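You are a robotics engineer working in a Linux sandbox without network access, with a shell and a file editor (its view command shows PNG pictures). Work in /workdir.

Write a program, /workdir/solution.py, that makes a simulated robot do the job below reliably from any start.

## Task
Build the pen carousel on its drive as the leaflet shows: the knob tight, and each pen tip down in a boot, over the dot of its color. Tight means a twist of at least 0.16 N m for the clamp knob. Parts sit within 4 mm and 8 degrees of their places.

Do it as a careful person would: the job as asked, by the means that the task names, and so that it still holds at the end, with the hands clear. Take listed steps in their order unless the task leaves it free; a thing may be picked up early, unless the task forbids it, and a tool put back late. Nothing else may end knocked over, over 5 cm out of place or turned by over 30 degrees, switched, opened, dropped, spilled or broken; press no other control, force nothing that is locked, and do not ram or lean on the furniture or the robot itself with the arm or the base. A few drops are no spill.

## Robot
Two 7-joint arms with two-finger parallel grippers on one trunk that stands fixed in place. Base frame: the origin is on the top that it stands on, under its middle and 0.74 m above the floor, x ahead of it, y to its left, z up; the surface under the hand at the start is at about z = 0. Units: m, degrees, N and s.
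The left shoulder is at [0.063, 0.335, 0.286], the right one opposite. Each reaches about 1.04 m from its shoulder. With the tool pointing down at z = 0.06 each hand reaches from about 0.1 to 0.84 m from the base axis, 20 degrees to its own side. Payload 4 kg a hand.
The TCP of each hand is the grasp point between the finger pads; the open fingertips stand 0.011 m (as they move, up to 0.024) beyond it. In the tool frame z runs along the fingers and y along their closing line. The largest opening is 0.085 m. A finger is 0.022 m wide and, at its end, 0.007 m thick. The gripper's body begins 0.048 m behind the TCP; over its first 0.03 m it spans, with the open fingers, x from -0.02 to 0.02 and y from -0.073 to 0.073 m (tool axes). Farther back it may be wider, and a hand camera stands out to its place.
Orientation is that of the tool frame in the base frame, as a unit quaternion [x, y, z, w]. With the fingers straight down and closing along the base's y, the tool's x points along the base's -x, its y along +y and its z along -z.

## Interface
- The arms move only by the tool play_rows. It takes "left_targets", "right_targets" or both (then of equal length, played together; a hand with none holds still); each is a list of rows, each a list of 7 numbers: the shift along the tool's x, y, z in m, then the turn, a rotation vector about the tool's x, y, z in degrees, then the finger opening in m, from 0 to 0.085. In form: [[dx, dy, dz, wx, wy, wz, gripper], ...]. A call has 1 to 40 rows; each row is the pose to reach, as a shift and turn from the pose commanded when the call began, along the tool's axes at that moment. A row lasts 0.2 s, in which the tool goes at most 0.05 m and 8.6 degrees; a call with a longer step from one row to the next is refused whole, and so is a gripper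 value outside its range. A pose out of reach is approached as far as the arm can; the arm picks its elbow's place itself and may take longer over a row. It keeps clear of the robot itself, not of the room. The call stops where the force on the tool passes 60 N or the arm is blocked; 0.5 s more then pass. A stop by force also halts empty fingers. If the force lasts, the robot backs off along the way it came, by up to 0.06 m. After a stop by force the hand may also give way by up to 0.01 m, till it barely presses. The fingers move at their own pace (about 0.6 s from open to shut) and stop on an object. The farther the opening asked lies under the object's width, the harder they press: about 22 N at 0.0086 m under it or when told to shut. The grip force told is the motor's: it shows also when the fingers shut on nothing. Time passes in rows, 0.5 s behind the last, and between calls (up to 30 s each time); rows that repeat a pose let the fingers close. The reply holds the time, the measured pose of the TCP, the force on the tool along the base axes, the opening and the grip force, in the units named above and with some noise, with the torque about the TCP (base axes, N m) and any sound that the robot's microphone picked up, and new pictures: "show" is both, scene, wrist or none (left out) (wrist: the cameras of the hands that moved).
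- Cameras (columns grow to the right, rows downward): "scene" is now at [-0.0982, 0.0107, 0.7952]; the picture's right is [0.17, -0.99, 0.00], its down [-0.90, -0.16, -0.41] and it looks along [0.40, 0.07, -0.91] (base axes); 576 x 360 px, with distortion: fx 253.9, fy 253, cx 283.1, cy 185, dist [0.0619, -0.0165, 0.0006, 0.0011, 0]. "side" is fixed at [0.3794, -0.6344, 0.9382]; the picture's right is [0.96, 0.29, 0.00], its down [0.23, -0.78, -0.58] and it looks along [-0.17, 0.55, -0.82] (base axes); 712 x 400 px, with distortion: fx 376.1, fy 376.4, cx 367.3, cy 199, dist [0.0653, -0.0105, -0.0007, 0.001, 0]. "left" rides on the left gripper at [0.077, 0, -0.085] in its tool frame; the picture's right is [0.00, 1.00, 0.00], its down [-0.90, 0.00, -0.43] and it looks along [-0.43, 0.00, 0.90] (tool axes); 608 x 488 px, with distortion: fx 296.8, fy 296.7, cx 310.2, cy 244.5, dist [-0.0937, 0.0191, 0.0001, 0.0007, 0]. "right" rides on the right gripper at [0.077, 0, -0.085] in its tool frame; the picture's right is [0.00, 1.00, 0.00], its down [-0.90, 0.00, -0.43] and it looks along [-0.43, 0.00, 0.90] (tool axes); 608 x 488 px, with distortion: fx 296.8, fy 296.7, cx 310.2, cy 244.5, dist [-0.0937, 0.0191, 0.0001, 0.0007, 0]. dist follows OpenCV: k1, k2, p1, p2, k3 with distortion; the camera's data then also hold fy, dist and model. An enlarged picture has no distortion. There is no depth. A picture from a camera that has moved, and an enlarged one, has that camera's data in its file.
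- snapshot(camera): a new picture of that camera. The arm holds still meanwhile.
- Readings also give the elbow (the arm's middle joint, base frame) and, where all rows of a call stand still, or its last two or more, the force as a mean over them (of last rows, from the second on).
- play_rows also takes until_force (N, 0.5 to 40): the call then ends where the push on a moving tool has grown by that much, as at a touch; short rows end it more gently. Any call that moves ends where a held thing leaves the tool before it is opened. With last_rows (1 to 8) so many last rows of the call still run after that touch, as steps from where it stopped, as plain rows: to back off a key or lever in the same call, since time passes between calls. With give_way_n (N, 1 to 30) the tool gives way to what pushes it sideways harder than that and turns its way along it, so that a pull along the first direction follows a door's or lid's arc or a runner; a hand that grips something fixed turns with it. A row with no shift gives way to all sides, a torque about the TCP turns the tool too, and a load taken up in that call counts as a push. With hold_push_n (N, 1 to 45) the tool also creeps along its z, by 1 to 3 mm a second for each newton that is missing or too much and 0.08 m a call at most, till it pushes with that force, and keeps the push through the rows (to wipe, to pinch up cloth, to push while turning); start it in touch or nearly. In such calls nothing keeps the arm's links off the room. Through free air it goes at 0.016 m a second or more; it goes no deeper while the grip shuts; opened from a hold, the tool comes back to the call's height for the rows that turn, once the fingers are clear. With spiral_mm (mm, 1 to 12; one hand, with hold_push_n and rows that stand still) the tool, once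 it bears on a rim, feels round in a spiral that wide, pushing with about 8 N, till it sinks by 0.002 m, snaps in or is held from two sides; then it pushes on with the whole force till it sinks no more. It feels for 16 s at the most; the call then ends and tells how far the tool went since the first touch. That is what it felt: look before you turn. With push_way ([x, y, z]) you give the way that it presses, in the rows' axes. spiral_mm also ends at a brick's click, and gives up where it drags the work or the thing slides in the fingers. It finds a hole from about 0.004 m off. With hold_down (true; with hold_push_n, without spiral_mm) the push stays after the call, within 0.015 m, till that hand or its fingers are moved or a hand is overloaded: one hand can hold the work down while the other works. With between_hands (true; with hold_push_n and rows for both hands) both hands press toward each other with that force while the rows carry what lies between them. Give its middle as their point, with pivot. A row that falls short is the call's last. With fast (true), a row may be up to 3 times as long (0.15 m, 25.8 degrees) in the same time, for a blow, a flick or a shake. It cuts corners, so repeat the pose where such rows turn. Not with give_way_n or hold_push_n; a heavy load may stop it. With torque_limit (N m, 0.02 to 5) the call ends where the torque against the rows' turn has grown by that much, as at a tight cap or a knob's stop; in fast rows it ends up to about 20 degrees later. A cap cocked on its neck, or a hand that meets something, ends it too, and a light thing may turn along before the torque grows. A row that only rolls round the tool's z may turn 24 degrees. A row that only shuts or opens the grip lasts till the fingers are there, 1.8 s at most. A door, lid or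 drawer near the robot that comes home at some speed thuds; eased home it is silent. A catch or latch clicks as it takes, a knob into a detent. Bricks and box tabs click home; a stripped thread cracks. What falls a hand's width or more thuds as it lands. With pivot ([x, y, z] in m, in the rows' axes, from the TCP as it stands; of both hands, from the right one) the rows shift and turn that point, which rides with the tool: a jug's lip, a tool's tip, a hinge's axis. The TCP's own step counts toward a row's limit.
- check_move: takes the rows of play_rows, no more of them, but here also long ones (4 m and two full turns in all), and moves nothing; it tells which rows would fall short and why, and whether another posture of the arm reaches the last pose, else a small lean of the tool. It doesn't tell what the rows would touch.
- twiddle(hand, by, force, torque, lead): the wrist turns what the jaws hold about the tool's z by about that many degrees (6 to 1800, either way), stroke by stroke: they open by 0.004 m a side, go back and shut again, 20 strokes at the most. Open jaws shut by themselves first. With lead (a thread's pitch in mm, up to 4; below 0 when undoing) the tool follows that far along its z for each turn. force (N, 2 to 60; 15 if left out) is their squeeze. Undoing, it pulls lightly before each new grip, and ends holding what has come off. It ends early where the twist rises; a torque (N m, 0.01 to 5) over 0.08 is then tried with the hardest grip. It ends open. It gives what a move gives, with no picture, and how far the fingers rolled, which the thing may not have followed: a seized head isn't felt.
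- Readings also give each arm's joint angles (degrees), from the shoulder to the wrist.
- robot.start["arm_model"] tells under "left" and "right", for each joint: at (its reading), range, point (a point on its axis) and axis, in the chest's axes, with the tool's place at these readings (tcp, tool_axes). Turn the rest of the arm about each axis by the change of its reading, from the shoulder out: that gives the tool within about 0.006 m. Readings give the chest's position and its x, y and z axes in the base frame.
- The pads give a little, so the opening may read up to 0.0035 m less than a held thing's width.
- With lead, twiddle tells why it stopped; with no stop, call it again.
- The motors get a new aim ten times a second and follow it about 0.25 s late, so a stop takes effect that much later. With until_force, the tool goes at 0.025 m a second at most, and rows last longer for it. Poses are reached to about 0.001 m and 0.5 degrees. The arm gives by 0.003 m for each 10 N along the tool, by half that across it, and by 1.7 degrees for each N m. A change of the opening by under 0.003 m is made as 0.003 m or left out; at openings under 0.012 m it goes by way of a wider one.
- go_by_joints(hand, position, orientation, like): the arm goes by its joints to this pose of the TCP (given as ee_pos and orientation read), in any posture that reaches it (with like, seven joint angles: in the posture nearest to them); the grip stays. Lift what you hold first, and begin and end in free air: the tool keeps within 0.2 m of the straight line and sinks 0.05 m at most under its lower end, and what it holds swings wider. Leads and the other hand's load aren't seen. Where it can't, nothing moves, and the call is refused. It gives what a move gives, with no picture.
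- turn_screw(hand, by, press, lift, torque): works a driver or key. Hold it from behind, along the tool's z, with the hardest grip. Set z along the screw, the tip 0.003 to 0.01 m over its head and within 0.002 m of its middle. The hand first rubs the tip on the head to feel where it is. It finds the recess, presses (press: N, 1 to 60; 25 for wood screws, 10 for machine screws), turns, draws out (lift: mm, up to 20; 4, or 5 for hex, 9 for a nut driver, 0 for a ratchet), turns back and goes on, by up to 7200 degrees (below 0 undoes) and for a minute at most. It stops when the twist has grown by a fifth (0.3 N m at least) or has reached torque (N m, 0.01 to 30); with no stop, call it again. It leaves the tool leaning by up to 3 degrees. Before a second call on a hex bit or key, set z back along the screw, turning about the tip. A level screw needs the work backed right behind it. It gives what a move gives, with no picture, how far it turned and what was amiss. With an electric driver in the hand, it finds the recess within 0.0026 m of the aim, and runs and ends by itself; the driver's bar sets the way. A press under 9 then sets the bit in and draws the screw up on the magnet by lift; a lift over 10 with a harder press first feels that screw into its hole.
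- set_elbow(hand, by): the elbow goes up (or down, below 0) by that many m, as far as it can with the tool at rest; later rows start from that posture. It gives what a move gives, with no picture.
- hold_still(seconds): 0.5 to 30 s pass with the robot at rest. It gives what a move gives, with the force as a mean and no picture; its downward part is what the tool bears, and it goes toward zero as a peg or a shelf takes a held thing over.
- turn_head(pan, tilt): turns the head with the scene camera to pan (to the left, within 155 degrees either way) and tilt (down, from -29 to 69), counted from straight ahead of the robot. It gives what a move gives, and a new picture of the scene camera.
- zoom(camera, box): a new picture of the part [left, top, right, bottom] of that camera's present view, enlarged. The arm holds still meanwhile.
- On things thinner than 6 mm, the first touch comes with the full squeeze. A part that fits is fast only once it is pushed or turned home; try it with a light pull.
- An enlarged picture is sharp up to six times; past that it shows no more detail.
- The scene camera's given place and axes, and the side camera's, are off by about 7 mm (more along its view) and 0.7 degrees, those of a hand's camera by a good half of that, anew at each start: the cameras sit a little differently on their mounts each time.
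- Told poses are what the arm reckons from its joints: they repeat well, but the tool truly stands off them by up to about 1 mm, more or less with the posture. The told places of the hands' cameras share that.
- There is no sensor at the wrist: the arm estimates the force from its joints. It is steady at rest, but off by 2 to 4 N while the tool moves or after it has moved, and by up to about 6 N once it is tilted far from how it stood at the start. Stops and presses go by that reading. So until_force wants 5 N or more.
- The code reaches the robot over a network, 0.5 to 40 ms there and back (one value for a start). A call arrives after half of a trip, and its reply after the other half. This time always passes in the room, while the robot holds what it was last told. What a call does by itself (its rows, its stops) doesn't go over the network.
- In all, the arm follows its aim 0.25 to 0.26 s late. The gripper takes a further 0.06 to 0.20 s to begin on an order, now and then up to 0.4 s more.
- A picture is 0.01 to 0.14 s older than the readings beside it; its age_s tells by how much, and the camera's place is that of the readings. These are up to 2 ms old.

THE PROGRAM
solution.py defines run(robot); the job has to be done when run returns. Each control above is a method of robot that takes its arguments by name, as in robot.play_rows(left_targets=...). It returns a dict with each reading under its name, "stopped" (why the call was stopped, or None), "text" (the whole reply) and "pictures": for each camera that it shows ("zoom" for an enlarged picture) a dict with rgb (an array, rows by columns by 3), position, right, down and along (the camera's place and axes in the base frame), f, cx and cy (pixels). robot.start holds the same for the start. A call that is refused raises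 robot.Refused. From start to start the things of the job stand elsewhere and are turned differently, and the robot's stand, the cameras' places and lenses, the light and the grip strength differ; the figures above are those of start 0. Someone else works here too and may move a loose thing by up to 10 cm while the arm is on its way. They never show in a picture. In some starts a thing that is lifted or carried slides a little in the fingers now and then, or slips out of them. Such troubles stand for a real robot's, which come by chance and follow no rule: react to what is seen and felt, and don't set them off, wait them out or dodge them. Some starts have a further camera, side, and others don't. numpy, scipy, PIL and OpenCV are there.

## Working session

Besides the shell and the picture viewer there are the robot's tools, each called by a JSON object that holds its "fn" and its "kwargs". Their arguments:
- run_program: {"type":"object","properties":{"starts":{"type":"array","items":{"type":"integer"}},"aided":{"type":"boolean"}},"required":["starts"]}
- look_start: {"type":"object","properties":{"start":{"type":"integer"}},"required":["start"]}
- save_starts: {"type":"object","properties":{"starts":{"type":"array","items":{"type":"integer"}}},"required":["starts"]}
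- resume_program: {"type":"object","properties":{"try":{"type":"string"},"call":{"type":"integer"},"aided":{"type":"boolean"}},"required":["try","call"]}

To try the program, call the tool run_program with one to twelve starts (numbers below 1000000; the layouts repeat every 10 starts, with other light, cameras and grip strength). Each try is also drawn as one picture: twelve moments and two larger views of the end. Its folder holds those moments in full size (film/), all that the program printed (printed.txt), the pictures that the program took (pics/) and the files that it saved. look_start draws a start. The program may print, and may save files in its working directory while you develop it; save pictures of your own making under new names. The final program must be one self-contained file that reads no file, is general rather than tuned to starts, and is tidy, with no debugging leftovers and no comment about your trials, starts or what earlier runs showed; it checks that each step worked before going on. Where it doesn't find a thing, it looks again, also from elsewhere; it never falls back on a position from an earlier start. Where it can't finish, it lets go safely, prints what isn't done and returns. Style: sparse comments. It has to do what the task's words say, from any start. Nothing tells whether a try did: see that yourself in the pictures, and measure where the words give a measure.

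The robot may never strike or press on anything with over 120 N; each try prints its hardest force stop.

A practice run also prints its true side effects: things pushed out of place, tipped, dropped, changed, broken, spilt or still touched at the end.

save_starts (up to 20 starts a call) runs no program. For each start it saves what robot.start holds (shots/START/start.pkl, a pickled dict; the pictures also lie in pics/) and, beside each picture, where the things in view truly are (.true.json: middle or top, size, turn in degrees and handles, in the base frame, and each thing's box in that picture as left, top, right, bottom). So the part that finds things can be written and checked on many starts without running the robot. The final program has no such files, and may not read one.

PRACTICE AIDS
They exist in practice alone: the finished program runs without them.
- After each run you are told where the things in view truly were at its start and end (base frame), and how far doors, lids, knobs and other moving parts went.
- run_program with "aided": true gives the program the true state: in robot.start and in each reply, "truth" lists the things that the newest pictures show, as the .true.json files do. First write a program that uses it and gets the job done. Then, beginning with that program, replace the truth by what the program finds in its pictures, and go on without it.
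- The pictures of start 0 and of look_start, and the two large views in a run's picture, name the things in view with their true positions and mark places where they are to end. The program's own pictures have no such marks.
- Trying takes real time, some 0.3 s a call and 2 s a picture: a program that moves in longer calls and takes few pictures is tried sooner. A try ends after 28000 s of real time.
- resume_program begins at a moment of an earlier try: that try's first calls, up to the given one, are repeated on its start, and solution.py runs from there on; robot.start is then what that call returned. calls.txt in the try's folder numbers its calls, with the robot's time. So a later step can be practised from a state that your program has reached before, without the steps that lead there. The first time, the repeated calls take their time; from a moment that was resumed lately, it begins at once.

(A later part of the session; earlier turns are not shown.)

```bash
cd /workdir && cat src/c_view.py
```

```text
DRIVE_TOP, DOT_RING, DOT_RADIUS = 0.0263, 0.067, 0.0075
HIDDEN = 9.0
Maps = namedtuple("Maps", "mat wood relative tint")


def patch(centre, half, step):
    """Points of a level square, indexed by x and y."""
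    line = np.arange(-round(half / step), round(half / step) + 1) * step
    return np.stack(np.meshgrid(line, line, [0.0], indexing="ij"), -1)[:, :, 0] + centre


def sample(image, pixels, border=0):
    flat = np.asarray(pixels, np.float32).reshape(-1, pixels.shape[-2], 2)
    values = cv2.remap(image, flat, None, cv2.INTER_LINEAR, borderValue=(border,) * 4)
    return values.reshape(pixels.shape[:-1] + image.shape[2:])


class View:
    """An enlarged picture of a hand camera; mount corrects the told place of the camera."""

    def __init__(self, picture, offset, mount, hand, palette=None):
        self.raw, self.palette = np.asarray(picture["rgb"]), palette
        told = np.array([picture[key] for key in ("right", "down", "along")]).T
        self.told = picture["position"] - offset, Rotation.from_matrix(told).as_matrix()
        self.focal, self.middle = picture["f"], np.array([picture["cx"], picture["cy"]])
        self.size, self.hand = np.array(self.raw.shape[1::-1]), hand
        self.correct(mount)

    @property
    def rgb(self):
        return self.raw.astype(np.float32)

    @property
    @functools.lru_cache(3)
    def soft(self):
        """The smoothed picture, in units of its grain."""
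        soft = cv2.GaussianBlur(np.sqrt(self.rgb + 6), (0, 0), 1.0)
        return soft / max(float(np.median(np.linalg.norm(soft[2:] - soft[:-2], axis=-1))), 0.04)

    @property
    @functools.lru_cache(3)
    def maps(self):
        return self.palette.read(self)

    def correct(self, mount):
        place, axes = self.told
        self.place, self.axes = place + axes @ mount[:3], axes @ Rotation.from_rotvec(mount[3:]).as_matrix()

    def depth(self, points):
        return np.maximum((points - self.place) @ self.axes[:, 2], 1e-3)

    def pixel(self, points):
        return (points - self.place) @ self.axes[:, :2] * (self.focal / self.depth(points))[..., None] + self.middle

    def ground(self, pixels, z):
        rays = (np.asarray(pixels) - self.middle) / self.focal @ self.axes[:, :2].T + self.axes[:, 2]
        return self.place + rays * ((z - self.place[2]) / np.minimum(rays[..., 2:], -0.05))

    def across(self, point):
        """The two directions in which a shift of that point shows."""
        ray = unit(point - self.place)
        side = unit(np.cross(self.axes[:, 1], ray))
        return np.array([side, np.cross(ray, side)])

    def at(self, image, points, border=0):
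        return sample(image, self.pixel(points), border)

    def cover(self, solids=()):
        """For each pixel the top of the hand or of the highest of these convex sets of points there, else -1."""
        tops = np.full(self.raw.shape[:2], -1, np.float32)
        for points in sorted(solids, key=lambda points: points[:, 2].max()):
            points = points[self.depth(points) > 0.03]
            if len(points) > 2:
                outline = cv2.convexHull(np.round(np.clip(self.pixel(points), -1e4, 1e4)).astype(np.int32))
                cv2.fillConvexPoly(tops, outline, float(points[:, 2].max()))
        balls = self.hand[self.depth(self.hand[:, :3]) > 0.08]
        for pixel, radius in zip(self.pixel(balls[:, :3]), (balls[:, 3] + 0.0015) / self.depth(balls[:, :3])):
            cv2.circle(tops, tuple(np.round(pixel).astype(int).tolist()), int(radius * self.focal), HIDDEN, -1)
        return tops


def dot_places(drive):
    """The dots of a drive at (x, y, z, yaw)."""
    return drive[:3] + DOT_RING * heading(drive[3] + 45 * np.arange(8))


def spot_drive(view):
    """The likeliest ring of eight dots on a white plate, and how clear it is."""
    step = 0.0015
    points = patch(view.ground(view.size / 2, DRIVE_TOP), min(0.24, 110 / view.focal), step)
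    pale = view.at(view.rgb.min(2), points)
    radius = np.linalg.norm(patch(0, 0.012, step), axis=-1)
    core, rim = [cv2.filter2D(pale, -1, (k / k.sum()).astype(np.float32))
                 for k in (radius < 0.0055, (radius > 0.0085) & (radius < 0.0115))]
    dot = np.clip((rim - core) / (rim + 20), 0, 0.5)
    best = (0.0, None)
    for yaw in np.arange(-22.5, 22.5, 2.5):
        shifts = np.round(DOT_RING / step * heading(yaw + 45 * np.arange(8))[:, :2]).astype(int)
        score = np.sort([np.roll(dot, tuple(-s), (0, 1)) for s in shifts], 0)[:3].mean(0)
        cell = np.unravel_index(score.argmax(), score.shape)
        if score[cell] > best[0]:
            best = float(score[cell]), np.append(points[cell], yaw)
    return best


def find_dots(view, drive):
    """Number, pixel, colour and the plate's colour for each dot that shows whole."""
    found = []
    for k, place in enumerate(dot_places(drive)):
        points = patch(place, 0.016, 0.00025)
        rgb = view.at(view.rgb, points)
        pale = cv2.GaussianBlur(rgb.min(2), (0, 0), 1.5)
        white, dark = np.percentile(pale, 70), np.median(pale[52:77, 52:77])
        labels = ndimage.label(pale < (white + dark) / 2)[0]
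        inside = labels == labels[64, 64]
        if not labels[64, 64] or dark > 0.75 * white:
            continue
        middle = points[inside].mean(0)
        radius = np.linalg.norm(points - middle, axis=-1)
        size = math.sqrt(inside.sum() / math.pi) * 0.00025
        if abs(size - DOT_RADIUS) < 0.0007 and radius[inside].max() < size + 0.0007:
            plate = np.median(rgb[(radius > 0.009) & (radius < 0.011)], 0)
            found.append((k, view.pixel(middle), np.median(rgb[radius < 0.005], 0), plate))
    return found


def calibrate(views, drive):
    """Fits the drive's pose and the camera's mount to the dots in several views; also gives these and the error."""
    def pose(x):
        return np.array([x[0], x[1], DRIVE_TOP, x[2]])

    def errors(x):
        misses = [x[3:] / 0.08]
        for view, found in dots:
            view.correct(x[3:])
            places = dot_places(pose(x))[[dot[0] for dot in found]]
            off = view.pixel(places) - [dot[1] for dot in found]
            misses.append((off * view.depth(places)[:, None] / view.focal).ravel() * 1000)
        return np.concatenate(misses)

    x = np.r_[drive[[0, 1, 3]], np.zeros(6)]
    guesses = [np.append(spot[:3], x[2] + wrap(spot[3] - x[2], 45)) if score > 0.25 else drive
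               for score, spot in map(spot_drive, views)]
    for _ in range(2):
        dots = [(view, found) for view, found in zip(views, map(find_dots, views, guesses)) if len(found) >= 4]
        fit = least_squares(errors, x, x_scale=[1, 1, 500] + [1] * 6, loss="soft_l1", f_scale=0.5)
        x, guesses = fit.x, [pose(fit.x)] * len(views)
        for view in views:
            view.correct(x[3:])
    return pose(x), x[3:], [dot for _, found in dots for dot in found], float(np.sqrt(np.mean(fit.fun ** 2)))


def chroma(rgb):
    """Log colour ratios as complex numbers: the angle is the hue."""
    red, green, blue = np.moveaxis(np.log(rgb + 3), -1, 0)
    return red - green + 1j * (blue - green)


def ramp(value, start, end):
    return np.clip((value - start) / (end - start), 0, 1).astype(np.float32)


def mismatch(colour, others):
    """How unlike a colour is to each of the others, all relative to the mat's brightness."""
    a, b = chroma(60 * np.asarray(colour)), chroma(60 * np.asarray(others))
    hue = np.abs(np.angle(a / (b + 1e-6))) * np.minimum(np.minimum(np.abs(a), np.abs(b)), 1)
    brightness = np.log((np.max(colour) + 0.15) / (np.max(others, -1) + 0.15))
    return np.sqrt((1.5 * hue) ** 2 + (0.4 * (np.abs(a) - np.abs(b))) ** 2 + (0.5 * brightness) ** 2)


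def tint_of(tone, brightness):
    """A unit vector of the hue's cosine and sine, darkness and paleness."""
    vivid, pale = ramp(np.abs(tone + 0.05 - 0.13j), 0.33, 0.6), ramp(brightness, 0.85, 1.35)
    hue = np.angle(tone)
    return unit(np.stack([vivid * np.cos(hue), vivid * np.sin(hue), (1 - vivid) * (1 - pale), (1 - vivid) * pale], -1))


class Palette:
    """How one camera shows the drive's plate, its dots and the mat."""

    def __init__(self, survey, dots):
        plate = np.median([dot[3] / dot[3].mean() for dot in dots if dot[3].max() < 250] or [np.ones(3)], 0)
        self.balance = (1 / plate).astype(np.float32)
        pixels = chroma(np.array([view.raw[::8, ::8] for view in survey]) * self.balance)
        self.mat = complex(np.median(pixels.real), np.median(pixels.imag))
        self.dots = 2.6 * np.array([np.median([dot[2] / dot[3] for dot in dots if dot[0] == k], 0) for k in range(8)])

    def read(self, view):
        """How far each pixel is mat or wood, its colour relative to the mat's brightness, and its tint."""
        rgb = cv2.GaussianBlur(view.rgb, (0, 0), max(0.8, view.focal / 900)) * self.balance
        tone = chroma(rgb)
        along = tone / self.mat
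        plain = (np.abs(along.real - 1) < 0.6) & (np.abs(along.imag) < 0.3)
        small = cv2.resize(np.dstack([plain, plain * along.real, plain * rgb.mean(2)]).astype(np.float32), (38, 30),
                           interpolation=cv2.INTER_AREA)
        small = cv2.GaussianBlur(small, (0, 0), view.focal / 300) + 0.02 * small.mean((0, 1)) + [1e-5, 1e-5, 8e-4]
        local = cv2.resize(small[..., 1:] / small[..., :1], rgb.shape[1::-1])
        level = along.real / local[..., 0]
        mat = ramp(level, 0.3, 0.65) * ramp(level, 2.0, 1.55) * ramp(np.abs(along.imag), 0.7, 0.35)
        wood = ramp(np.cos(np.angle(tone) + 0.85), 0.7, 0.85) * ramp(np.abs(tone), 0.15, 0.25)
        relative = (rgb / local[..., 1:]).astype(np.float32)
        return Maps(mat, wood, relative, (tint_of(tone, relative.mean(2)) * (1 - mat)[..., None]).astype(np.float32))
```

```bash
cd /workdir && cat src/d_parts.py
```

```text
SOCKETS = 42 * heading(45 * np.arange(8))[:, :2]
# A part is made of frusta (x, y, low, low radius, high, high radius) in mm, from the middle of its bottom.
SHAPES = {name: np.array(frusta) / 1000 for name, frusta in {
    "wheel": [(0, 0, 0, 55, 4, 55), (0, 0, 4, 14, 24, 14)] + [(x, y, 4, 10.5, 12, 10.5) for x, y in SOCKETS],
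    "boot": [(0, 0, 0, 7.6, 18.7, 7.9)],
    "sleeve": [(0, 0, 0, 12.5, 17, 12.5)],
    "guide": [(0, 0, 0, 33, 4, 33), (0, 0, 4, 14, 20, 14)] + [(x, y, 0, 11, 5, 11) for x, y in SOCKETS],
    "knob": [(0, 0, 0, 7.5, 12, 7.5), (0, 0, 12, 14.6, 24, 14.6)],
    "pen": [(0, 0, 0, 0.6, 11.7, 3.1), (0, 0, 11.7, 3.1, 16.7, 6), (0, 0, 16.7, 6, 33, 6), (0, 0, 33, 8.2, 36, 8.2),
            (0, 0, 36, 6, 55, 6)]}.items()}
# Further sharp rims (x, y, height, radius) in mm.
RIMS = {"boot": [(0, 0, 17.7, 4.8)], "sleeve": [(0, 0, 17, 8.9)], "guide": [(x, y, 5, 7.3) for x, y in SOCKETS]}
TINTS = {kind: unit(np.array(tint)) for kind, tint in {
    "wheel": (-0.1, 0.4, 1, 0), "boot": (1, -0.12, 0, 0), "sleeve": (0, 0, 0.3, 1), "guide": (0, 0, 0, 1),
    "knob": (-0.1, 0.4, 1, 0)}.items()}
ROUND = heading(np.arange(0, 360, 7.5))
COLLAR, UNSURE = 0.0345, 0.35


def lying(way):
    """Axes of a part whose top points along a bearing."""
    return rot("z", way) @ rot("y", 90)


class Part:
    def __init__(self, kind, p, axes, dot=None):
        self.kind, self.p, self.axes, self.dot = kind, np.array(p, float), axes, dot
        self.shape = SHAPES[kind]
        self.height, self.radius = self.shape[:, 4].max(), self.shape[:, 3].max()
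        self.large = kind in ("wheel", "guide")
        self.score, self.support, self.fitted, self.unlike = 1.0, 0.0, False, None

    def along(self, distance):
        return self.p + distance * self.axes[:, 2]

    @property
    def middle(self):
        """The middle of the part; of a pen, that of its coloured barrel."""
        return self.along(COLLAR if self.kind == "pen" else self.height / 2)

    def place(self, points):
        return self.p + points @ self.axes.T

    def solids(self):
        """The two rims of each thin slice."""
        slices = []
        for x, y, low, r, high, s in self.shape:
            rims = np.linspace([x, y, low] + r * ROUND, [x, y, high] + s * ROUND, math.ceil((high - low) / 0.006) + 1)
            slices += [self.place(np.vstack(pair)) for pair in zip(rims, rims[1:])]
        return slices

    def blocks(self):
        flat = math.hypot(*self.axes[:2, 2])
        prisms = []
        for x, y, low, r, high, s in self.shape:
            a, b = self.place(np.array([[x, y, low], [x, y, high]]))
            radius = max(r, s) if flat < 0.7 else (r + s) / 2
            top = max(a[2], b[2]) + radius * flat
            half, rounding = (apart(a, b) / 2, radius * (flat > 0.7)), radius * (flat <= 0.7)
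            prisms.append(block((a + b) / 2, top, rounding, half, bearing(b - a)))
        return prisms

    def balls(self):
        balls = [(x, y, z, max(r, s)) for x, y, low, r, high, s in self.shape if r < 0.03
                 for z in np.linspace(low, high, 5)[1::2]]
        return np.column_stack([self.place(np.array(balls)[:, :3]), np.array(balls)[:, 3]])

    def core(self, share=0.6):
        """Points within the part's coloured body, at that share of its radius."""
        return self.place(np.array([[x, y, z] + share * min(r, s) * way
                                    for x, y, low, r, high, s in self.shape if r > 0.001
                                    for z in np.linspace(low + 0.001, high - 0.001, int((high - low) / 0.006) + 1)
                                    for way in ROUND[::8]]))

    def overlaps(self, other):
        return apart(self.middle, other.middle) < 0.11 and any(
            (outside(prism, b.core()) <= 0).any() for a, b in ((self, other), (other, self)) for prism in a.blocks())

    def moved(self, p, axes):
        """The part carried along with a frame."""
        part = copy.copy(self)
        part.p, part.axes = p + axes @ self.p, axes @ self.axes
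        return part

    def within(self, p, axes):
        """The part as seen from a frame."""
        return self.moved(-axes.T @ p, axes.T)

    def turned(self, axes, middle):
        """The part with these axes and that middle."""
        turn = axes @ self.axes.T
        return self.moved(middle - turn @ self.middle, turn)

    def flipped(self):
        return self.turned(self.axes @ rot("x", 180), self.middle)


def ring(radius, near, far, count=16, centre=(0, 0)):
    """Template points (x, y, height on the near side, height on the far side) in mm."""
    return [(centre[0] + x, centre[1] + y, near, far) for x, y, _ in radius * heading(np.arange(count) * 360 / count)]


def strip(xs, ys, z):
    return [(x, y, z, z) for x in xs for y in ys]


# Kind, its points of one colour, those round them, and turns to try.
TEMPLATES = [
    ("wheel", ring(50, 2, 4) + ring(28, 4, 4, 8), ring(61, 0, 4, 24), [0]),
    ("guide", ring(28, 4, 4) + [p for c in SOCKETS for p in ring(8.7, 5, 5, 4, c)],
     ring(57, 0, 5, 24) + ring(42, 2, 2, 8), np.arange(0, 45, 5)),
    ("pen", strip(np.linspace(-11, 25, 10), (-3.5, 0, 3.5), 8.5) + strip([7], (-6.5, 6.5), 8.5),
     strip((-15, -9, -3, 1, 14, 20, 25), (-9.5, 9.5), 8.5) + strip((-24, -19, 31, 33), (-4, 0, 4), 8.5),
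     np.arange(0, 360, 12)),
    ("knob", ring(12, 11, 24) + ring(6, 24, 24, 6), ring(18.5, 6, 24), [0]),
    ("sleeve", ring(10.7, 17, 17), ring(15.5, 0, 17) + ring(5, 17, 17, 8), [0]),
    ("boot", ring(6.3, 3, 19, 8) + ring(6.7, 19, 19, 8), ring(11, 0, 19), [0])]


def template_points(view, centres, points, turn):
    points = np.array(points) / 1000
    offsets = points[:, :2] @ rot("z", turn)[:2, :2].T
    far = (centres[:, :2] - view.place[:2]) @ offsets.T > 0
    heights = np.where(far, points[:, 3], points[:, 2])
    return centres[:, None] + np.dstack([np.broadcast_to(offsets, far.shape + (2,)), heights])


def match(view, seen, centres, kind, inner, outer, turn):
    """How well the template fits at each centre: one colour within, and others, mostly mat, round it."""
    pixels = [view.pixel(template_points(view, centres, points, turn)) for points in (inner, outer)]
    shown = [sample(seen, where) for where in pixels]
    tints = [sample(view.maps.tint, where) for where in pixels]
    own = unit((tints[0] * shown[0][..., None]).sum(1))
    within, around = [(np.clip(np.einsum("ijk,ik->ij", t, own), 0, 1) * s).sum(1) / (s.sum(1) + 1e-6)
                      for t, s in zip(tints, shown)]
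    on_mat = (sample(view.maps.mat, pixels[1]) * shown[1]).sum(1) / (shown[1].sum(1) + 1e-6)
    hidden = 0.4 * (1 - shown[0].mean(1)) + 0.15 * (1 - shown[1].mean(1))
    score = within - around - hidden - 2 * np.maximum(0.45 - on_mat, 0)
    if kind == "pen":
        tip = view.pixel(template_points(view, centres, strip((-23, -20.5, -18), [0], 7), turn))
        metal = np.maximum(1 - sample(view.maps.mat, tip), 0.6 * (1 - sample(seen, tip)))
        return score - 0.25 * (1 - metal.mean(1))
    return score - 2 * np.maximum(0.8 - own @ TINTS[kind], 0)


def detect(view, cover, prisms, kinds=SHAPES):
    """Possible parts in their usual poses on the mat, outside these blocks."""
    seen = (cover < 0).astype(np.float32)
    points = patch(view.ground(view.size / 2, 0), min(0.28, 150 / view.focal), 0.0015)
    free = np.all([outside(prism, points) > 0.002 for prism in prisms], 0)
    solid = view.at((1 - view.maps.mat) * seen, points + 0.008 * UP)
    bulk = ndimage.uniform_filter(solid, 31)
    near = ndimage.binary_closing(solid > 0.5, iterations=7) & (bulk < 0.85)
    lattice = np.indices(solid.shape)
    found = []
    for kind, inner, outer, turns in TEMPLATES:
        model = Part(kind, [-0.0275, 0, 0.0082], lying(0)) if kind == "pen" else Part(kind, np.zeros(3), np.eye(3))
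        if model.large:
            wide = (bulk > 0.75) & (ndimage.uniform_filter(solid, 85) < 0.85)
            cells = np.argwhere(free & wide & (lattice % 2 == 0).all(0))
        else:
            cells = np.argwhere(free & near & ((lattice.sum(0) % 2 == 0) | (len(turns) == 1)))
        if kind not in kinds or not len(cells):
            continue
        centres = points[tuple(cells.T)]
        scores = np.array([match(view, seen, centres, kind, inner, outer, turn) for turn in turns])
        best = scores.max(0)
        while best.max() > 0.62:
            i = best.argmax()
            found.append(model.moved(centres[i], rot("z", turns[scores[:, i].argmax()])))
            found[-1].score = best[i]
            best[np.linalg.norm(centres - centres[i], axis=1) < 1.3 * model.radius] = 0
    return found


def edges(view, part):
    """Points and directions of the part's edges that it doesn't hide itself."""
    eye = part.axes.T @ (view.place - part.p)
    points, ways, owners = [], [], []

    def add(places, directions, owner):
        points.append(places)
        ways.append(np.broadcast_to(directions, places.shape))
        owners.extend([owner] * len(places))

    def add_rim(x, y, z, radius, owner):
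        angles = np.linspace(0, 360, int(min(radius, 0.03) * 4000) + 4, endpoint=False)
        add([x, y, z] + radius * heading(angles), heading(angles + 90), owner)

    for i, (x, y, low, r, high, s) in enumerate(part.shape):
        add_rim(x, y, low, r, i)
        add_rim(x, y, high, s, i)
        toward = eye - [x, y, low]
        level_with_eye = r + (s - r) / (high - low) * toward[2]
        spread = math.degrees(math.acos(np.clip(level_with_eye / math.hypot(*toward[:2]), -1, 1)))
        for way in heading(bearing(toward) + np.array([-spread, spread])) if spread > 45 else []:
            a, b = [x, y, low] + r * way, [x, y, high] + s * way
            add(np.linspace(a, b, int((high - low) / 0.0012) + 2)[1:-1], unit(b - a), i)
    if eye[2] > abs(eye[0]) + abs(eye[1]):
        for x, y, z, radius in np.reshape(RIMS.get(part.kind, []), (-1, 4)) / 1000:
            add_rim(x, y, z, radius, -1)
    for angle in (0, 90, 180, 270) if part.large else []:
        side = heading(angle + 90)
        add(part.height * UP + 0.00615 * heading(angle) + np.linspace(-0.005, 0.005, 9)[:, None] * side, side, -1)
    points, ways, owners = np.vstack(points), np.vstack(ways), np.array(owners)
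    steps = np.array([0, 0.5, 1, 2, 4, 7, 11, 16, 22, 30]) / 1000
    rays = points[:, None] + unit(eye - points)[:, None] * steps[:, None]
    hidden = np.zeros(len(points), bool)
    for i, (x, y, low, r, high, s) in enumerate(part.shape):
        z = rays[..., 2]
        radius = r + (s - r) * np.clip((z - low) / (high - low), 0, 1)
        depth = np.minimum(radius - np.hypot(rays[..., 0] - x, rays[..., 1] - y), np.minimum(z - low, high - z))
        hidden |= (owners >= 0) & ((depth > 0.0001).any(1) | ((depth[:, 0] > -0.0001) & (owners != i)))
    return part.place(points[~hidden]), ways[~hidden] @ part.axes.T


def edge_profiles(view, cover, points, ways, steps):
    """The points that show, their normals in the picture, and the edge strength at these steps along them."""
    if len(points):
        shown = view.at(cover, points[None], HIDDEN)[0] < points[:, 2] + 0.0015
        points, ways = points[shown], ways[shown]
    if len(points) < 12:
        return points, None, None
    pixels = view.pixel(points)
    tangents = unit(view.pixel(points + 1e-4 * ways) - pixels)
    normals = tangents[:, ::-1] * [1, -1]
    lines = pixels[:, None] + normals[:, None] * steps[:, None]
    slope = sum(sample(view.soft, lines + (normals + k * tangents)[:, None])
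                - sample(view.soft, lines + (k * tangents - normals)[:, None]) for k in (-1.5, 0, 1.5))
    clear = sample(cover, lines, HIDDEN) < points[:, 2:] + 0.0015
    return points, normals, np.linalg.norm(slope, axis=-1) / 3 * clear


def fit_edges(sights, model, shifts, turns, pivot, reaches=(0.004, 0.002, 0.001, 0.0007)):
    """The shift and turn that lay a model's edges on those in the sights, and the share of them that agree.

    A sight is a view with its cover; model gives the edges for a view, shift and turn."""
    p, axes, support = np.zeros(3), np.eye(3), 0.0
    scales = [view.focal / view.depth(pivot) for view, _ in sights]
    pixel = 1 / np.mean(scales)
    for reach in np.maximum(reaches, 3 * pixel):
        steps, centre = np.linspace(-reach, reach, 33), p + axes @ pivot
        slopes, strength = [], []
        for (view, cover), scale in zip(sights, scales):
            points, normals, profiles = edge_profiles(view, cover, *model(view, p, axes), steps * scale)
            if profiles is not None:
                motions = [np.broadcast_to(v, points.shape) for v in shifts]
                motions += [np.cross(w, points - centre) for w in turns]
                moves = view.pixel(points + 1e-4 * np.array(motions)) - view.pixel(points)
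                slopes.append((moves * normals).sum(2).T / (1e-4 * scale))
                strength.append(profiles)
        if not slopes:
            return p, axes, 0.0
        slopes, strength = np.vstack(slopes), np.vstack(strength)
        peaks = (strength >= ndimage.maximum_filter1d(strength, 3, axis=1)) * strength ** 2 / (strength ** 2 + 16)
        peaks[:, [0, -1]] = 0
        x, stiff = np.zeros(slopes.shape[1]), np.diag([0.01] * len(shifts) + [2e-5] * len(turns))
        for width in reach * np.array([0.7, 0.5, 0.35, 0.25, 0.2, 0.2]):
            weights = peaks * np.exp(-0.5 * ((steps - (slopes @ x)[:, None]) / max(width, 0.8 * pixel)) ** 2)
            weights /= weights.sum(1, keepdims=True) + 0.1
            x = np.linalg.solve(slopes.T * weights.sum(1) @ slopes + stiff, slopes.T @ weights @ steps)
        turn = Rotation.from_rotvec(x[len(shifts):] @ np.reshape(turns, (-1, 3))).as_matrix()
        p, axes = centre + x[:len(shifts)] @ np.array(shifts) + turn @ (p - centre), turn @ axes
        near = np.abs(steps - (slopes @ x)[:, None]) < max(0.0005, 1.1 * pixel)
        support = float((peaks * near).max(1).mean())
    return p, axes, support


def fit_part(sights, part, shifts, turns=(), **options):
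    p, axes, support = fit_edges(sights, lambda view, *pose: edges(view, part.moved(*pose)), shifts, turns,
                                 part.middle, **options)
    part = part.moved(p, axes)
    part.support = support
    return part


def turned_to_fit(view, cover, part):
    """A wheel or guide turned so that its sockets and its square hole lie on those in the picture."""
    def strength(angle):
        points, ways = edges(view, Part(part.kind, part.p, part.axes @ rot("z", angle)))
        off_axis = np.abs(np.linalg.norm(np.cross(points - part.p, part.axes[:, 2]), axis=1) - 0.042) < 0.0112
        profiles = edge_profiles(view, cover, points[off_axis], ways[off_axis], np.linspace(-1.5, 1.5, 7))[2]
        return 0 if profiles is None else np.minimum(profiles.max(1), 6).mean()

    angle = max(np.arange(0, 45, 1.5), key=strength)
    round_hole = [part.place(part.height * UP + 0.0072 * heading(angle + a + np.arange(0, 360, 90))) for a in (0, 45)]
    flats, corners = [view.at(view.rgb, points[None]).mean() for points in round_hole]
    return part.turned(part.axes @ rot("z", angle + 45 * (flats < corners)), part.middle)


def refine(sights, part):
    """A resting part, shifted and turned level until it fits its edges."""
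    level = np.eye(3)[:2]
    if abs(part.axes[2, 2]) < 0.9:
        return fit_part(sights, part, level, [UP, unit(np.cross(UP, part.axes[:, 2]))] if part.kind == "pen" else [UP])
    if not part.large:
        return fit_part(sights, part, level)
    part = turned_to_fit(*sights[0], fit_part(sights, part, level, reaches=(0.004, 0.002)))
    return fit_part(sights, part, level, [UP], reaches=(0.002, 0.001, 0.0007))


def openness(sights, boot):
    """Above 0 where the boot's top shows a hole or its bottom shows none, below 0 for the reverse."""
    votes = 0.0
    for view, _ in sights:
        facing = unit(view.place - boot.middle) @ boot.axes[:, 2]
        end = boot.height * (facing > 0) * UP
        hole, wall = [np.median(view.at(view.rgb, boot.place(end + r * ROUND)[None])[..., 0]) + 3
                      for r in (0.0025, 0.0062)]
        votes += facing ** 3 * np.clip(4 * (0.75 - hole / wall), -1, 1)
    return votes


def unlike_dots(sights, pen):
    """How unlike the pen's barrel is to each dot."""
    unlike = []
    for view, cover in sights:
        aside = unit(np.cross(pen.axes[:, 2], view.place - pen.middle))
        points = pen.along(np.linspace(0.019, 0.052, 24)[:, None])[:, None] + np.outer([-0.003, 0, 0.003], aside)
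        shown = view.at(cover, points, HIDDEN) < points[..., 2]
        if shown.any():
            unlike.append(mismatch(np.median(view.at(view.maps.relative, points)[shown], 0), view.palette.dots))
    return np.mean(unlike or [np.ones(8)], 0)


def locate(sights, likeness, part, spot, guesses):
    """A part near a spot, however it lies, from views of several sides with their maps of its colour; or None."""
    step, bulk = 0.002, 0.4 * part.radius
    grid = patch(at_height(spot, 0), 0.085, step)[:, :, None] + np.arange(-0.01, 0.125, step)[:, None] * UP
    volume = np.mean([np.where(view.at(cover, grid, HIDDEN) > grid[..., 2] + 0.002, UNSURE, view.at(like, grid))
                      for (view, cover), like in zip(sights, likeness)], 0) * (grid[..., 2] >= 0)

    def agreement(points):
        cells = np.round((points - grid[0, 0, 0]) / step).astype(int)
        return volume.ravel()[np.ravel_multi_index(np.moveaxis(cells, -1, 0), volume.shape, "clip")].mean(-1)

    centres = grid.reshape(-1, 3)[np.argsort(-ndimage.gaussian_filter(volume, bulk / step).ravel())[:750:3]]
    frames = rot("z", 137.508 * np.arange(400)) @ rot("y", np.degrees(np.arccos(np.linspace(1, -1, 400))))
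    skin = (part.core(0.85) - part.middle) @ part.axes
    scores = np.array([agreement(centres[:, None] + skin @ frame.T) for frame in frames])
    guesses = list(guesses)
    for _ in range(8 if part.large else 20):
        i, j = np.unravel_index(scores.argmax(), scores.shape)
        guesses.append(part.turned(frames[i], centres[j]))
        near = np.linalg.norm(centres - centres[j], axis=1) < 2.5 * bulk
        scores[np.ix_(frames[:, :, 2] @ frames[i, :, 2] > 0.92, near)] = 0
    fits = []
    for guess in guesses:
        guess = fit_part(sights, guess, np.eye(3), guess.axes.T[:2], reaches=(0.005, 0.003, 0.002))
        guess = turned_to_fit(*sights[0], guess) if part.large else guess
        fits.append(fit_part(sights, guess, np.eye(3), guess.axes.T[:2 + part.large], reaches=(0.002, 0.001, 0.0007)))
        fits[-1].score = agreement(fits[-1].core(0.85))
    best = max(fits, key=lambda fit: fit.support + fit.score)
    print("   locate", part.kind, best.middle, best.axes[:, 2].round(2), "support %.2f colour %.2f" % (best.support, best.score), "open %.2f" % openness(sights, best))  # DEV
    if best.support < 0.5 or best.score < 0.58:
        return None
    wrong_way = {"boot": openness(sights, best) < 0, "sleeve": best.axes[2, 2] < 0}.get(part.kind)
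    return best.flipped() if wrong_way else best


def pick_out(candidates):
    """The best candidates that don't overlap; a large part outweighs the small ones that it explains."""
    bonus = {"wheel": 0.3, "guide": 0.3, "pen": 0.12, "knob": 0.1}
    parts = []
    for part in sorted(candidates, key=lambda c: -c.score - bonus.get(c.kind, 0)):
        if not any(part.overlaps(other) for other in parts):
            parts.append(part)
    return parts
```

```bash
cd /workdir && cat src/e_arm.py
```

```text
class Trouble(Exception):
    """A step that didn't work and has to be tried anew."""


class Arm:
    def __init__(self, robot, name, room):
        self.robot, self.name, self.room = robot, name, room
        self.kinematics = Kinematics(robot.start["arm_model"][name], np.array(robot.start["chest position"]))
        self.shoulder = self.kinematics.shoulder
        self.side = np.sign(self.shoulder[1])
        self.other = self.load = self.palette = None
        self.mount, self.offset, self.failed, self.trail = np.zeros(6), np.zeros(3), [], deque(maxlen=16)
        self.read(robot.start)
        self.aim, self.at_rest = (self.p, self.axes), self.bulk()
        self.opening = min(self.width, 0.085)

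    def read(self, reply):
        self.p = reply[self.name + "_ee_pos"] - self.offset
        self.axes = Rotation.from_quat(reply[self.name + "_orientation"]).as_matrix()
        self.q = np.array(reply[self.name + "_joint angles"], float)
        self.trail.append(self.q)
        self.width, self.squeeze = reply[self.name + "_width"], reply[self.name + "_finger_force"]
        self.stopped = reply.get("stopped")
        if self.stopped or "approached as far as" in reply.get("text", ""):
            self.aim = self.p, self.axes

    def link_balls(self, q):
        """The forearm's balls, then the upper arm's."""
        elbow, wrist, _, _ = self.kinematics.forward(q)
        points = [wrist + t * (elbow - wrist) for t in (0, 0.25, 0.5, 0.75, 1)]
        points += [elbow + t * (self.shoulder - elbow) for t in (0.25, 0.5, 0.75)]
        radii = np.broadcast_to([0.065, 0.055, 0.055, 0.055, 0.07, 0.06, 0.06, 0.06], wrist.shape[:-1] + (8,))
        return np.concatenate([np.stack(points, -2), radii[..., None]], -1)

    def bulk(self):
        hand = np.vstack([hand_balls(0.085)[-13:], [0, 0, 0, 0.06]])
        return np.vstack([self.link_balls(self.q), posed(hand, self.p, self.axes)])

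    def arm_gaps(self, q):
        """Distance of the links and the gripper's body from the room and from the other arm at rest."""
        rest = self.other.at_rest
        _, _, p, axes = self.kinematics.forward(q)
        links = self.link_balls(q)
        balls = np.concatenate([links, posed(np.vstack([hand_balls(0.04)[-7:], [0, 0, -0.03, 0.07]]), p, axes)], -2)
        between = np.linalg.norm(balls[..., None, :3] - rest[:, :3], axis=-1) - balls[..., 3:] - rest[:, 3]
        return np.concatenate([self.room.gaps(links[..., :6, :]), between.min(-1) - 0.01, links[..., :1, 2] - 0.09], -1)

    def posture(self, p, axes):
        """For each path (poses along the last axis) the best joint angles, and their merit: below 0 if none will do."""
        swivels = np.array([0.0, -20, 20, -40, 40, -60, 60]).reshape((-1,) + (1,) * (p.ndim - 1))
        q, room = self.kinematics.inverse(p + 0 * swivels[..., None], axes, swivels)
        ease = ((room - [8, 6, 8, 1, 8, 5, 10]) / [20, 15, 20, 6, 20, 10, 25]).min(-1)
        ease = np.minimum(ease, np.minimum(np.abs(q[..., 5]) - 4, q[..., 3] - 25) / 12)
        smooth = np.abs(np.diff(q, axis=-2, prepend=q[..., :1, :])).max(-1) < 40
        merit = np.where(smooth, np.minimum(ease, 1), -1).min(-1)
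        able = merit > 0
        merit[able] = np.minimum(merit[able], self.arm_gaps(q[able]).min((-1, -2)) / 0.03)
        merit = np.where(merit > 0, merit * (1 - np.abs(swivels[..., 0]) / 200), -1)
        best = merit.argmax(0)[None]
        return np.take_along_axis(q, best[..., None, None], 0)[0], merit.max(0)

    def all_gaps(self, q):
        _, _, p, axes = self.kinematics.forward(q)
        balls = hand_balls(max(self.width, self.opening))
        balls = posed(balls if self.load is None else np.vstack([balls, self.load.balls()]), p, axes)
        return np.hstack([np.minimum(self.room.gaps(balls), balls[..., 2] - balls[..., 3]), self.arm_gaps(q)])

    def passable(self, start, end, margin):
        """Whether turning all joints evenly from start to end is free, and tame enough for go_by_joints."""
        q = np.linspace(start, end, int(np.abs(end - start).max() / 3) + 8)
        p = self.kinematics.forward(q)[2]
        way = p[-1] - p[0]
        along = np.clip((p - p[0]) @ way / (way @ way + 1e-9), 0, 1)
        astray = np.linalg.norm(p - p[0] - along[:, None] * way, axis=1).max()
        if astray > 0.17 or p[:, 2].min() < min(p[0, 2], p[-1, 2]) - 0.035:
            return False
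        gaps = self.all_gaps(q)
        at_ends = np.minimum(gaps[0], gaps[-1])
        return bool((gaps >= np.minimum(at_ends - 0.3 * np.abs(at_ends) - 0.001, margin)).all())

    def waypoints(self, goal):
        """Postures over both ends, between them, and in the open in front of the shoulder."""
        _, _, ends, frames = self.kinematics.forward(np.array([self.q, goal]))
        turn = Rotation.from_matrix(frames[0].T @ frames[1]).as_rotvec()
        poses = [(ends[0] + t * (ends[1] - ends[0]) + rise * UP, frames[0] @ Rotation.from_rotvec(t * turn).as_matrix())
                 for t in (0, 0.25, 0.5, 0.75, 1) for rise in (0.025, 0.06, 0.15)]
        poses += [(at_height(self.shoulder, z) + out * heading(way), tool_axes(way + spin))
                  for out, z in ((0.33, 0.3), (0.36, 0.17))
                  for way in self.side * np.array([-60, -30, 0]) for spin in range(-150, 151, 50)]
        q, merit = self.posture(*(np.array(column)[:, None] for column in zip(*poses)))
        return q[merit > 0, 0]

    def detours(self, goal, count):
        """Postures strewn round the direct way."""
        chance = np.random.default_rng(0)
        along = np.clip(chance.uniform(-0.2, 1.2, (count, 1)), 0, 1)
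        q = self.q + along * (goal - self.q) + chance.normal(0, 15, (count, 7))
        low, high = self.kinematics.range.T
        return q[((q > low + 5) & (q < high - 5)).all(1) & (self.kinematics.forward(q)[3][:, 2, 2] < -0.3)]

    def travel(self, p, axes, goal):
        """Goes by the joints to a pose with the posture goal, over waypoints where needed; False if there is no way."""
        for strewn, margin in ((0, 0.02), (400, 0.02), (400, 0.007)):
            stops = np.vstack([self.waypoints(goal), self.trail, self.detours(goal, strewn)])
            stops = stops[self.all_gaps(stops).min(1) > 0.6 * margin][:140]
            if self.follow_route(np.vstack([self.q, goal, stops]), (p, axes), margin):
                return True
        return False

    def lengths(self, nodes):
        """The length of the way between any two postures; a high way counts more with a load, which could fall far."""
        steps = nodes - nodes[:, None]
        turn = np.abs(steps).max(-1)
        if self.load is not None:
            heights = self.kinematics.forward(nodes[:, None] + np.multiply.outer([0.2, 0.5, 0.8], steps))[2][..., 2]
            turn *= 1 + 25 * np.maximum(heights - 0.17, 0).mean(0)
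        return turn + 25

    def follow_route(self, nodes, end, margin):
        """Takes the shortest free route from the first posture to the second; False if there is none."""
        cost, alike = self.lengths(nodes), np.abs(nodes - nodes[:, None]).max(-1) < 15
        here, checked, refusals = 0, set(), np.zeros(len(nodes))
        while here != 1:
            route = [here]
            following = dijkstra(cost, indices=1, directed=False, return_predecessors=True)[1]
            while route[-1] != 1:
                route.append(following[route[-1]])
                if route[-1] < 0:
                    return False
            legs = [leg for leg in zip(route, route[1:]) if leg not in checked]
            barred = next((leg for leg in legs if not self.passable(*nodes[list(leg)], margin)), None)
            checked.update(legs[:legs.index(barred)] if barred else legs)
            stop = route[1]
            if barred:
                cost[barred] = cost[barred[::-1]] = 0
            elif self.swing(*(end if stop == 1 else self.kinematics.forward(nodes[stop])[2:]), nodes[stop]):
                here = stop
            else:
                refusals += alike[stop]
                refused = np.outer(alike[here] | (refusals[stop] > 2), alike[stop])
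                cost[refused | refused.T] = 0
        return True

    def swing(self, p, axes, like):
        self.aim, before = (p, axes), self.aim
        try:
            self.read(self.robot.go_by_joints(hand=self.name, position=(p + self.offset).tolist(), like=like.tolist(),
                                              orientation=Rotation.from_matrix(axes).as_quat().tolist()))
        except self.robot.Refused:
            self.aim = before
            return False
        if self.stopped:
            raise Trouble(self.stopped)
        return True

    def go_to(self, p, axes, bonus=0.0):
        """Travels to the handiest of these poses; False if none can be reached."""
        p = np.broadcast_to(p, axes.shape[:-1])
        q, merit = self.posture(p[:, None], axes[:, None])
        free = (merit > 0) & (self.room.gaps(posed(hand_balls(self.opening), p, axes)).min(-1) > 0.01)
        order = np.argsort(np.abs(q[:, 0] - self.q).max(-1) / 300 - merit - bonus)
        return any(self.travel(p[i], axes[i], q[i, 0]) for i in order[free[order]][:3])

    def reach(self, plan, shift, posture):
        """Travels to a plan's pose, shifted."""
        if not self.travel(plan.p + shift, plan.axes, posture):
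            self.shun(plan)
            raise Trouble("the %s arm has no free way" % self.name)

    def move(self, p, axes=None, step=0.045, opening=None, **options):
        """A straight move; returns why it stopped, or None."""
        start, frame = self.aim
        axes = frame if axes is None else axes
        self.opening = self.opening if opening is None else opening
        whole = np.r_[frame.T @ (p - start), Rotation.from_matrix(frame.T @ axes).as_rotvec(degrees=True)]
        count = math.ceil(max(np.linalg.norm(whole[:3]) / step, np.linalg.norm(whole[3:]) / 8, 1))
        rows = [[*(whole * k).tolist(), float(self.opening)] for k in np.linspace(0, 1, min(count, 40) + 1)[1:]]
        self.aim = np.array(p), axes
        self.read(self.robot.play_rows(**{self.name + "_targets": rows}, **options))
        return self.stopped

    def lower(self, p):
        """Feels its way down to p; gives how far above it the tool ended."""
        self.move(p, step=0.005, until_force=10)
        return self.p[2] - p[2]

    def feel_in(self, p):
        """From a touch on a hole's rim, feels its way in; gives how far above p the tool ended."""
        self.move(self.p)
        self.move(self.aim[0], hold_push_n=6, spiral_mm=3, push_way=(self.axes.T @ -UP).tolist())
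        return self.p[2] - p[2]

    def shun(self, plan):
        self.failed.append(plan)

    def check_load(self):
        if self.stopped or self.squeeze < 2:
            raise Trouble(self.stopped or "the %s slipped out" % self.load.kind)

    def grip(self, opening):
        return self.move(self.aim[0], opening=opening)

    def zoom(self, box):
        picture = self.robot.zoom(camera=self.name, box=[int(round(v)) for v in box])["pictures"]["zoom"]
        return View(picture, self.offset, self.mount, posed(hand_balls(self.width), self.p, self.axes), self.palette)

    def look(self, target, radius):
        """An enlarged picture of a ball of that radius."""
        lens = self.robot.start["pictures"][self.name]
        size = np.array(lens["rgb"].shape[1::-1])
        sight = LENS_AXES @ (self.axes.T @ (target - self.p) - LENS) - self.mount[:3]
        ahead = max(sight[2], 0.03)
        middle = np.array([lens["cx"], lens["cy"]]) + lens["f"] * sight[:2] / ahead
        half = size / size[1] * np.clip(lens["f"] * radius / ahead, size[1] / 12, size[1] / 2)
        middle = np.clip(middle, half, size - half)
        return self.zoom([*(middle - half), *(middle + half)])
```

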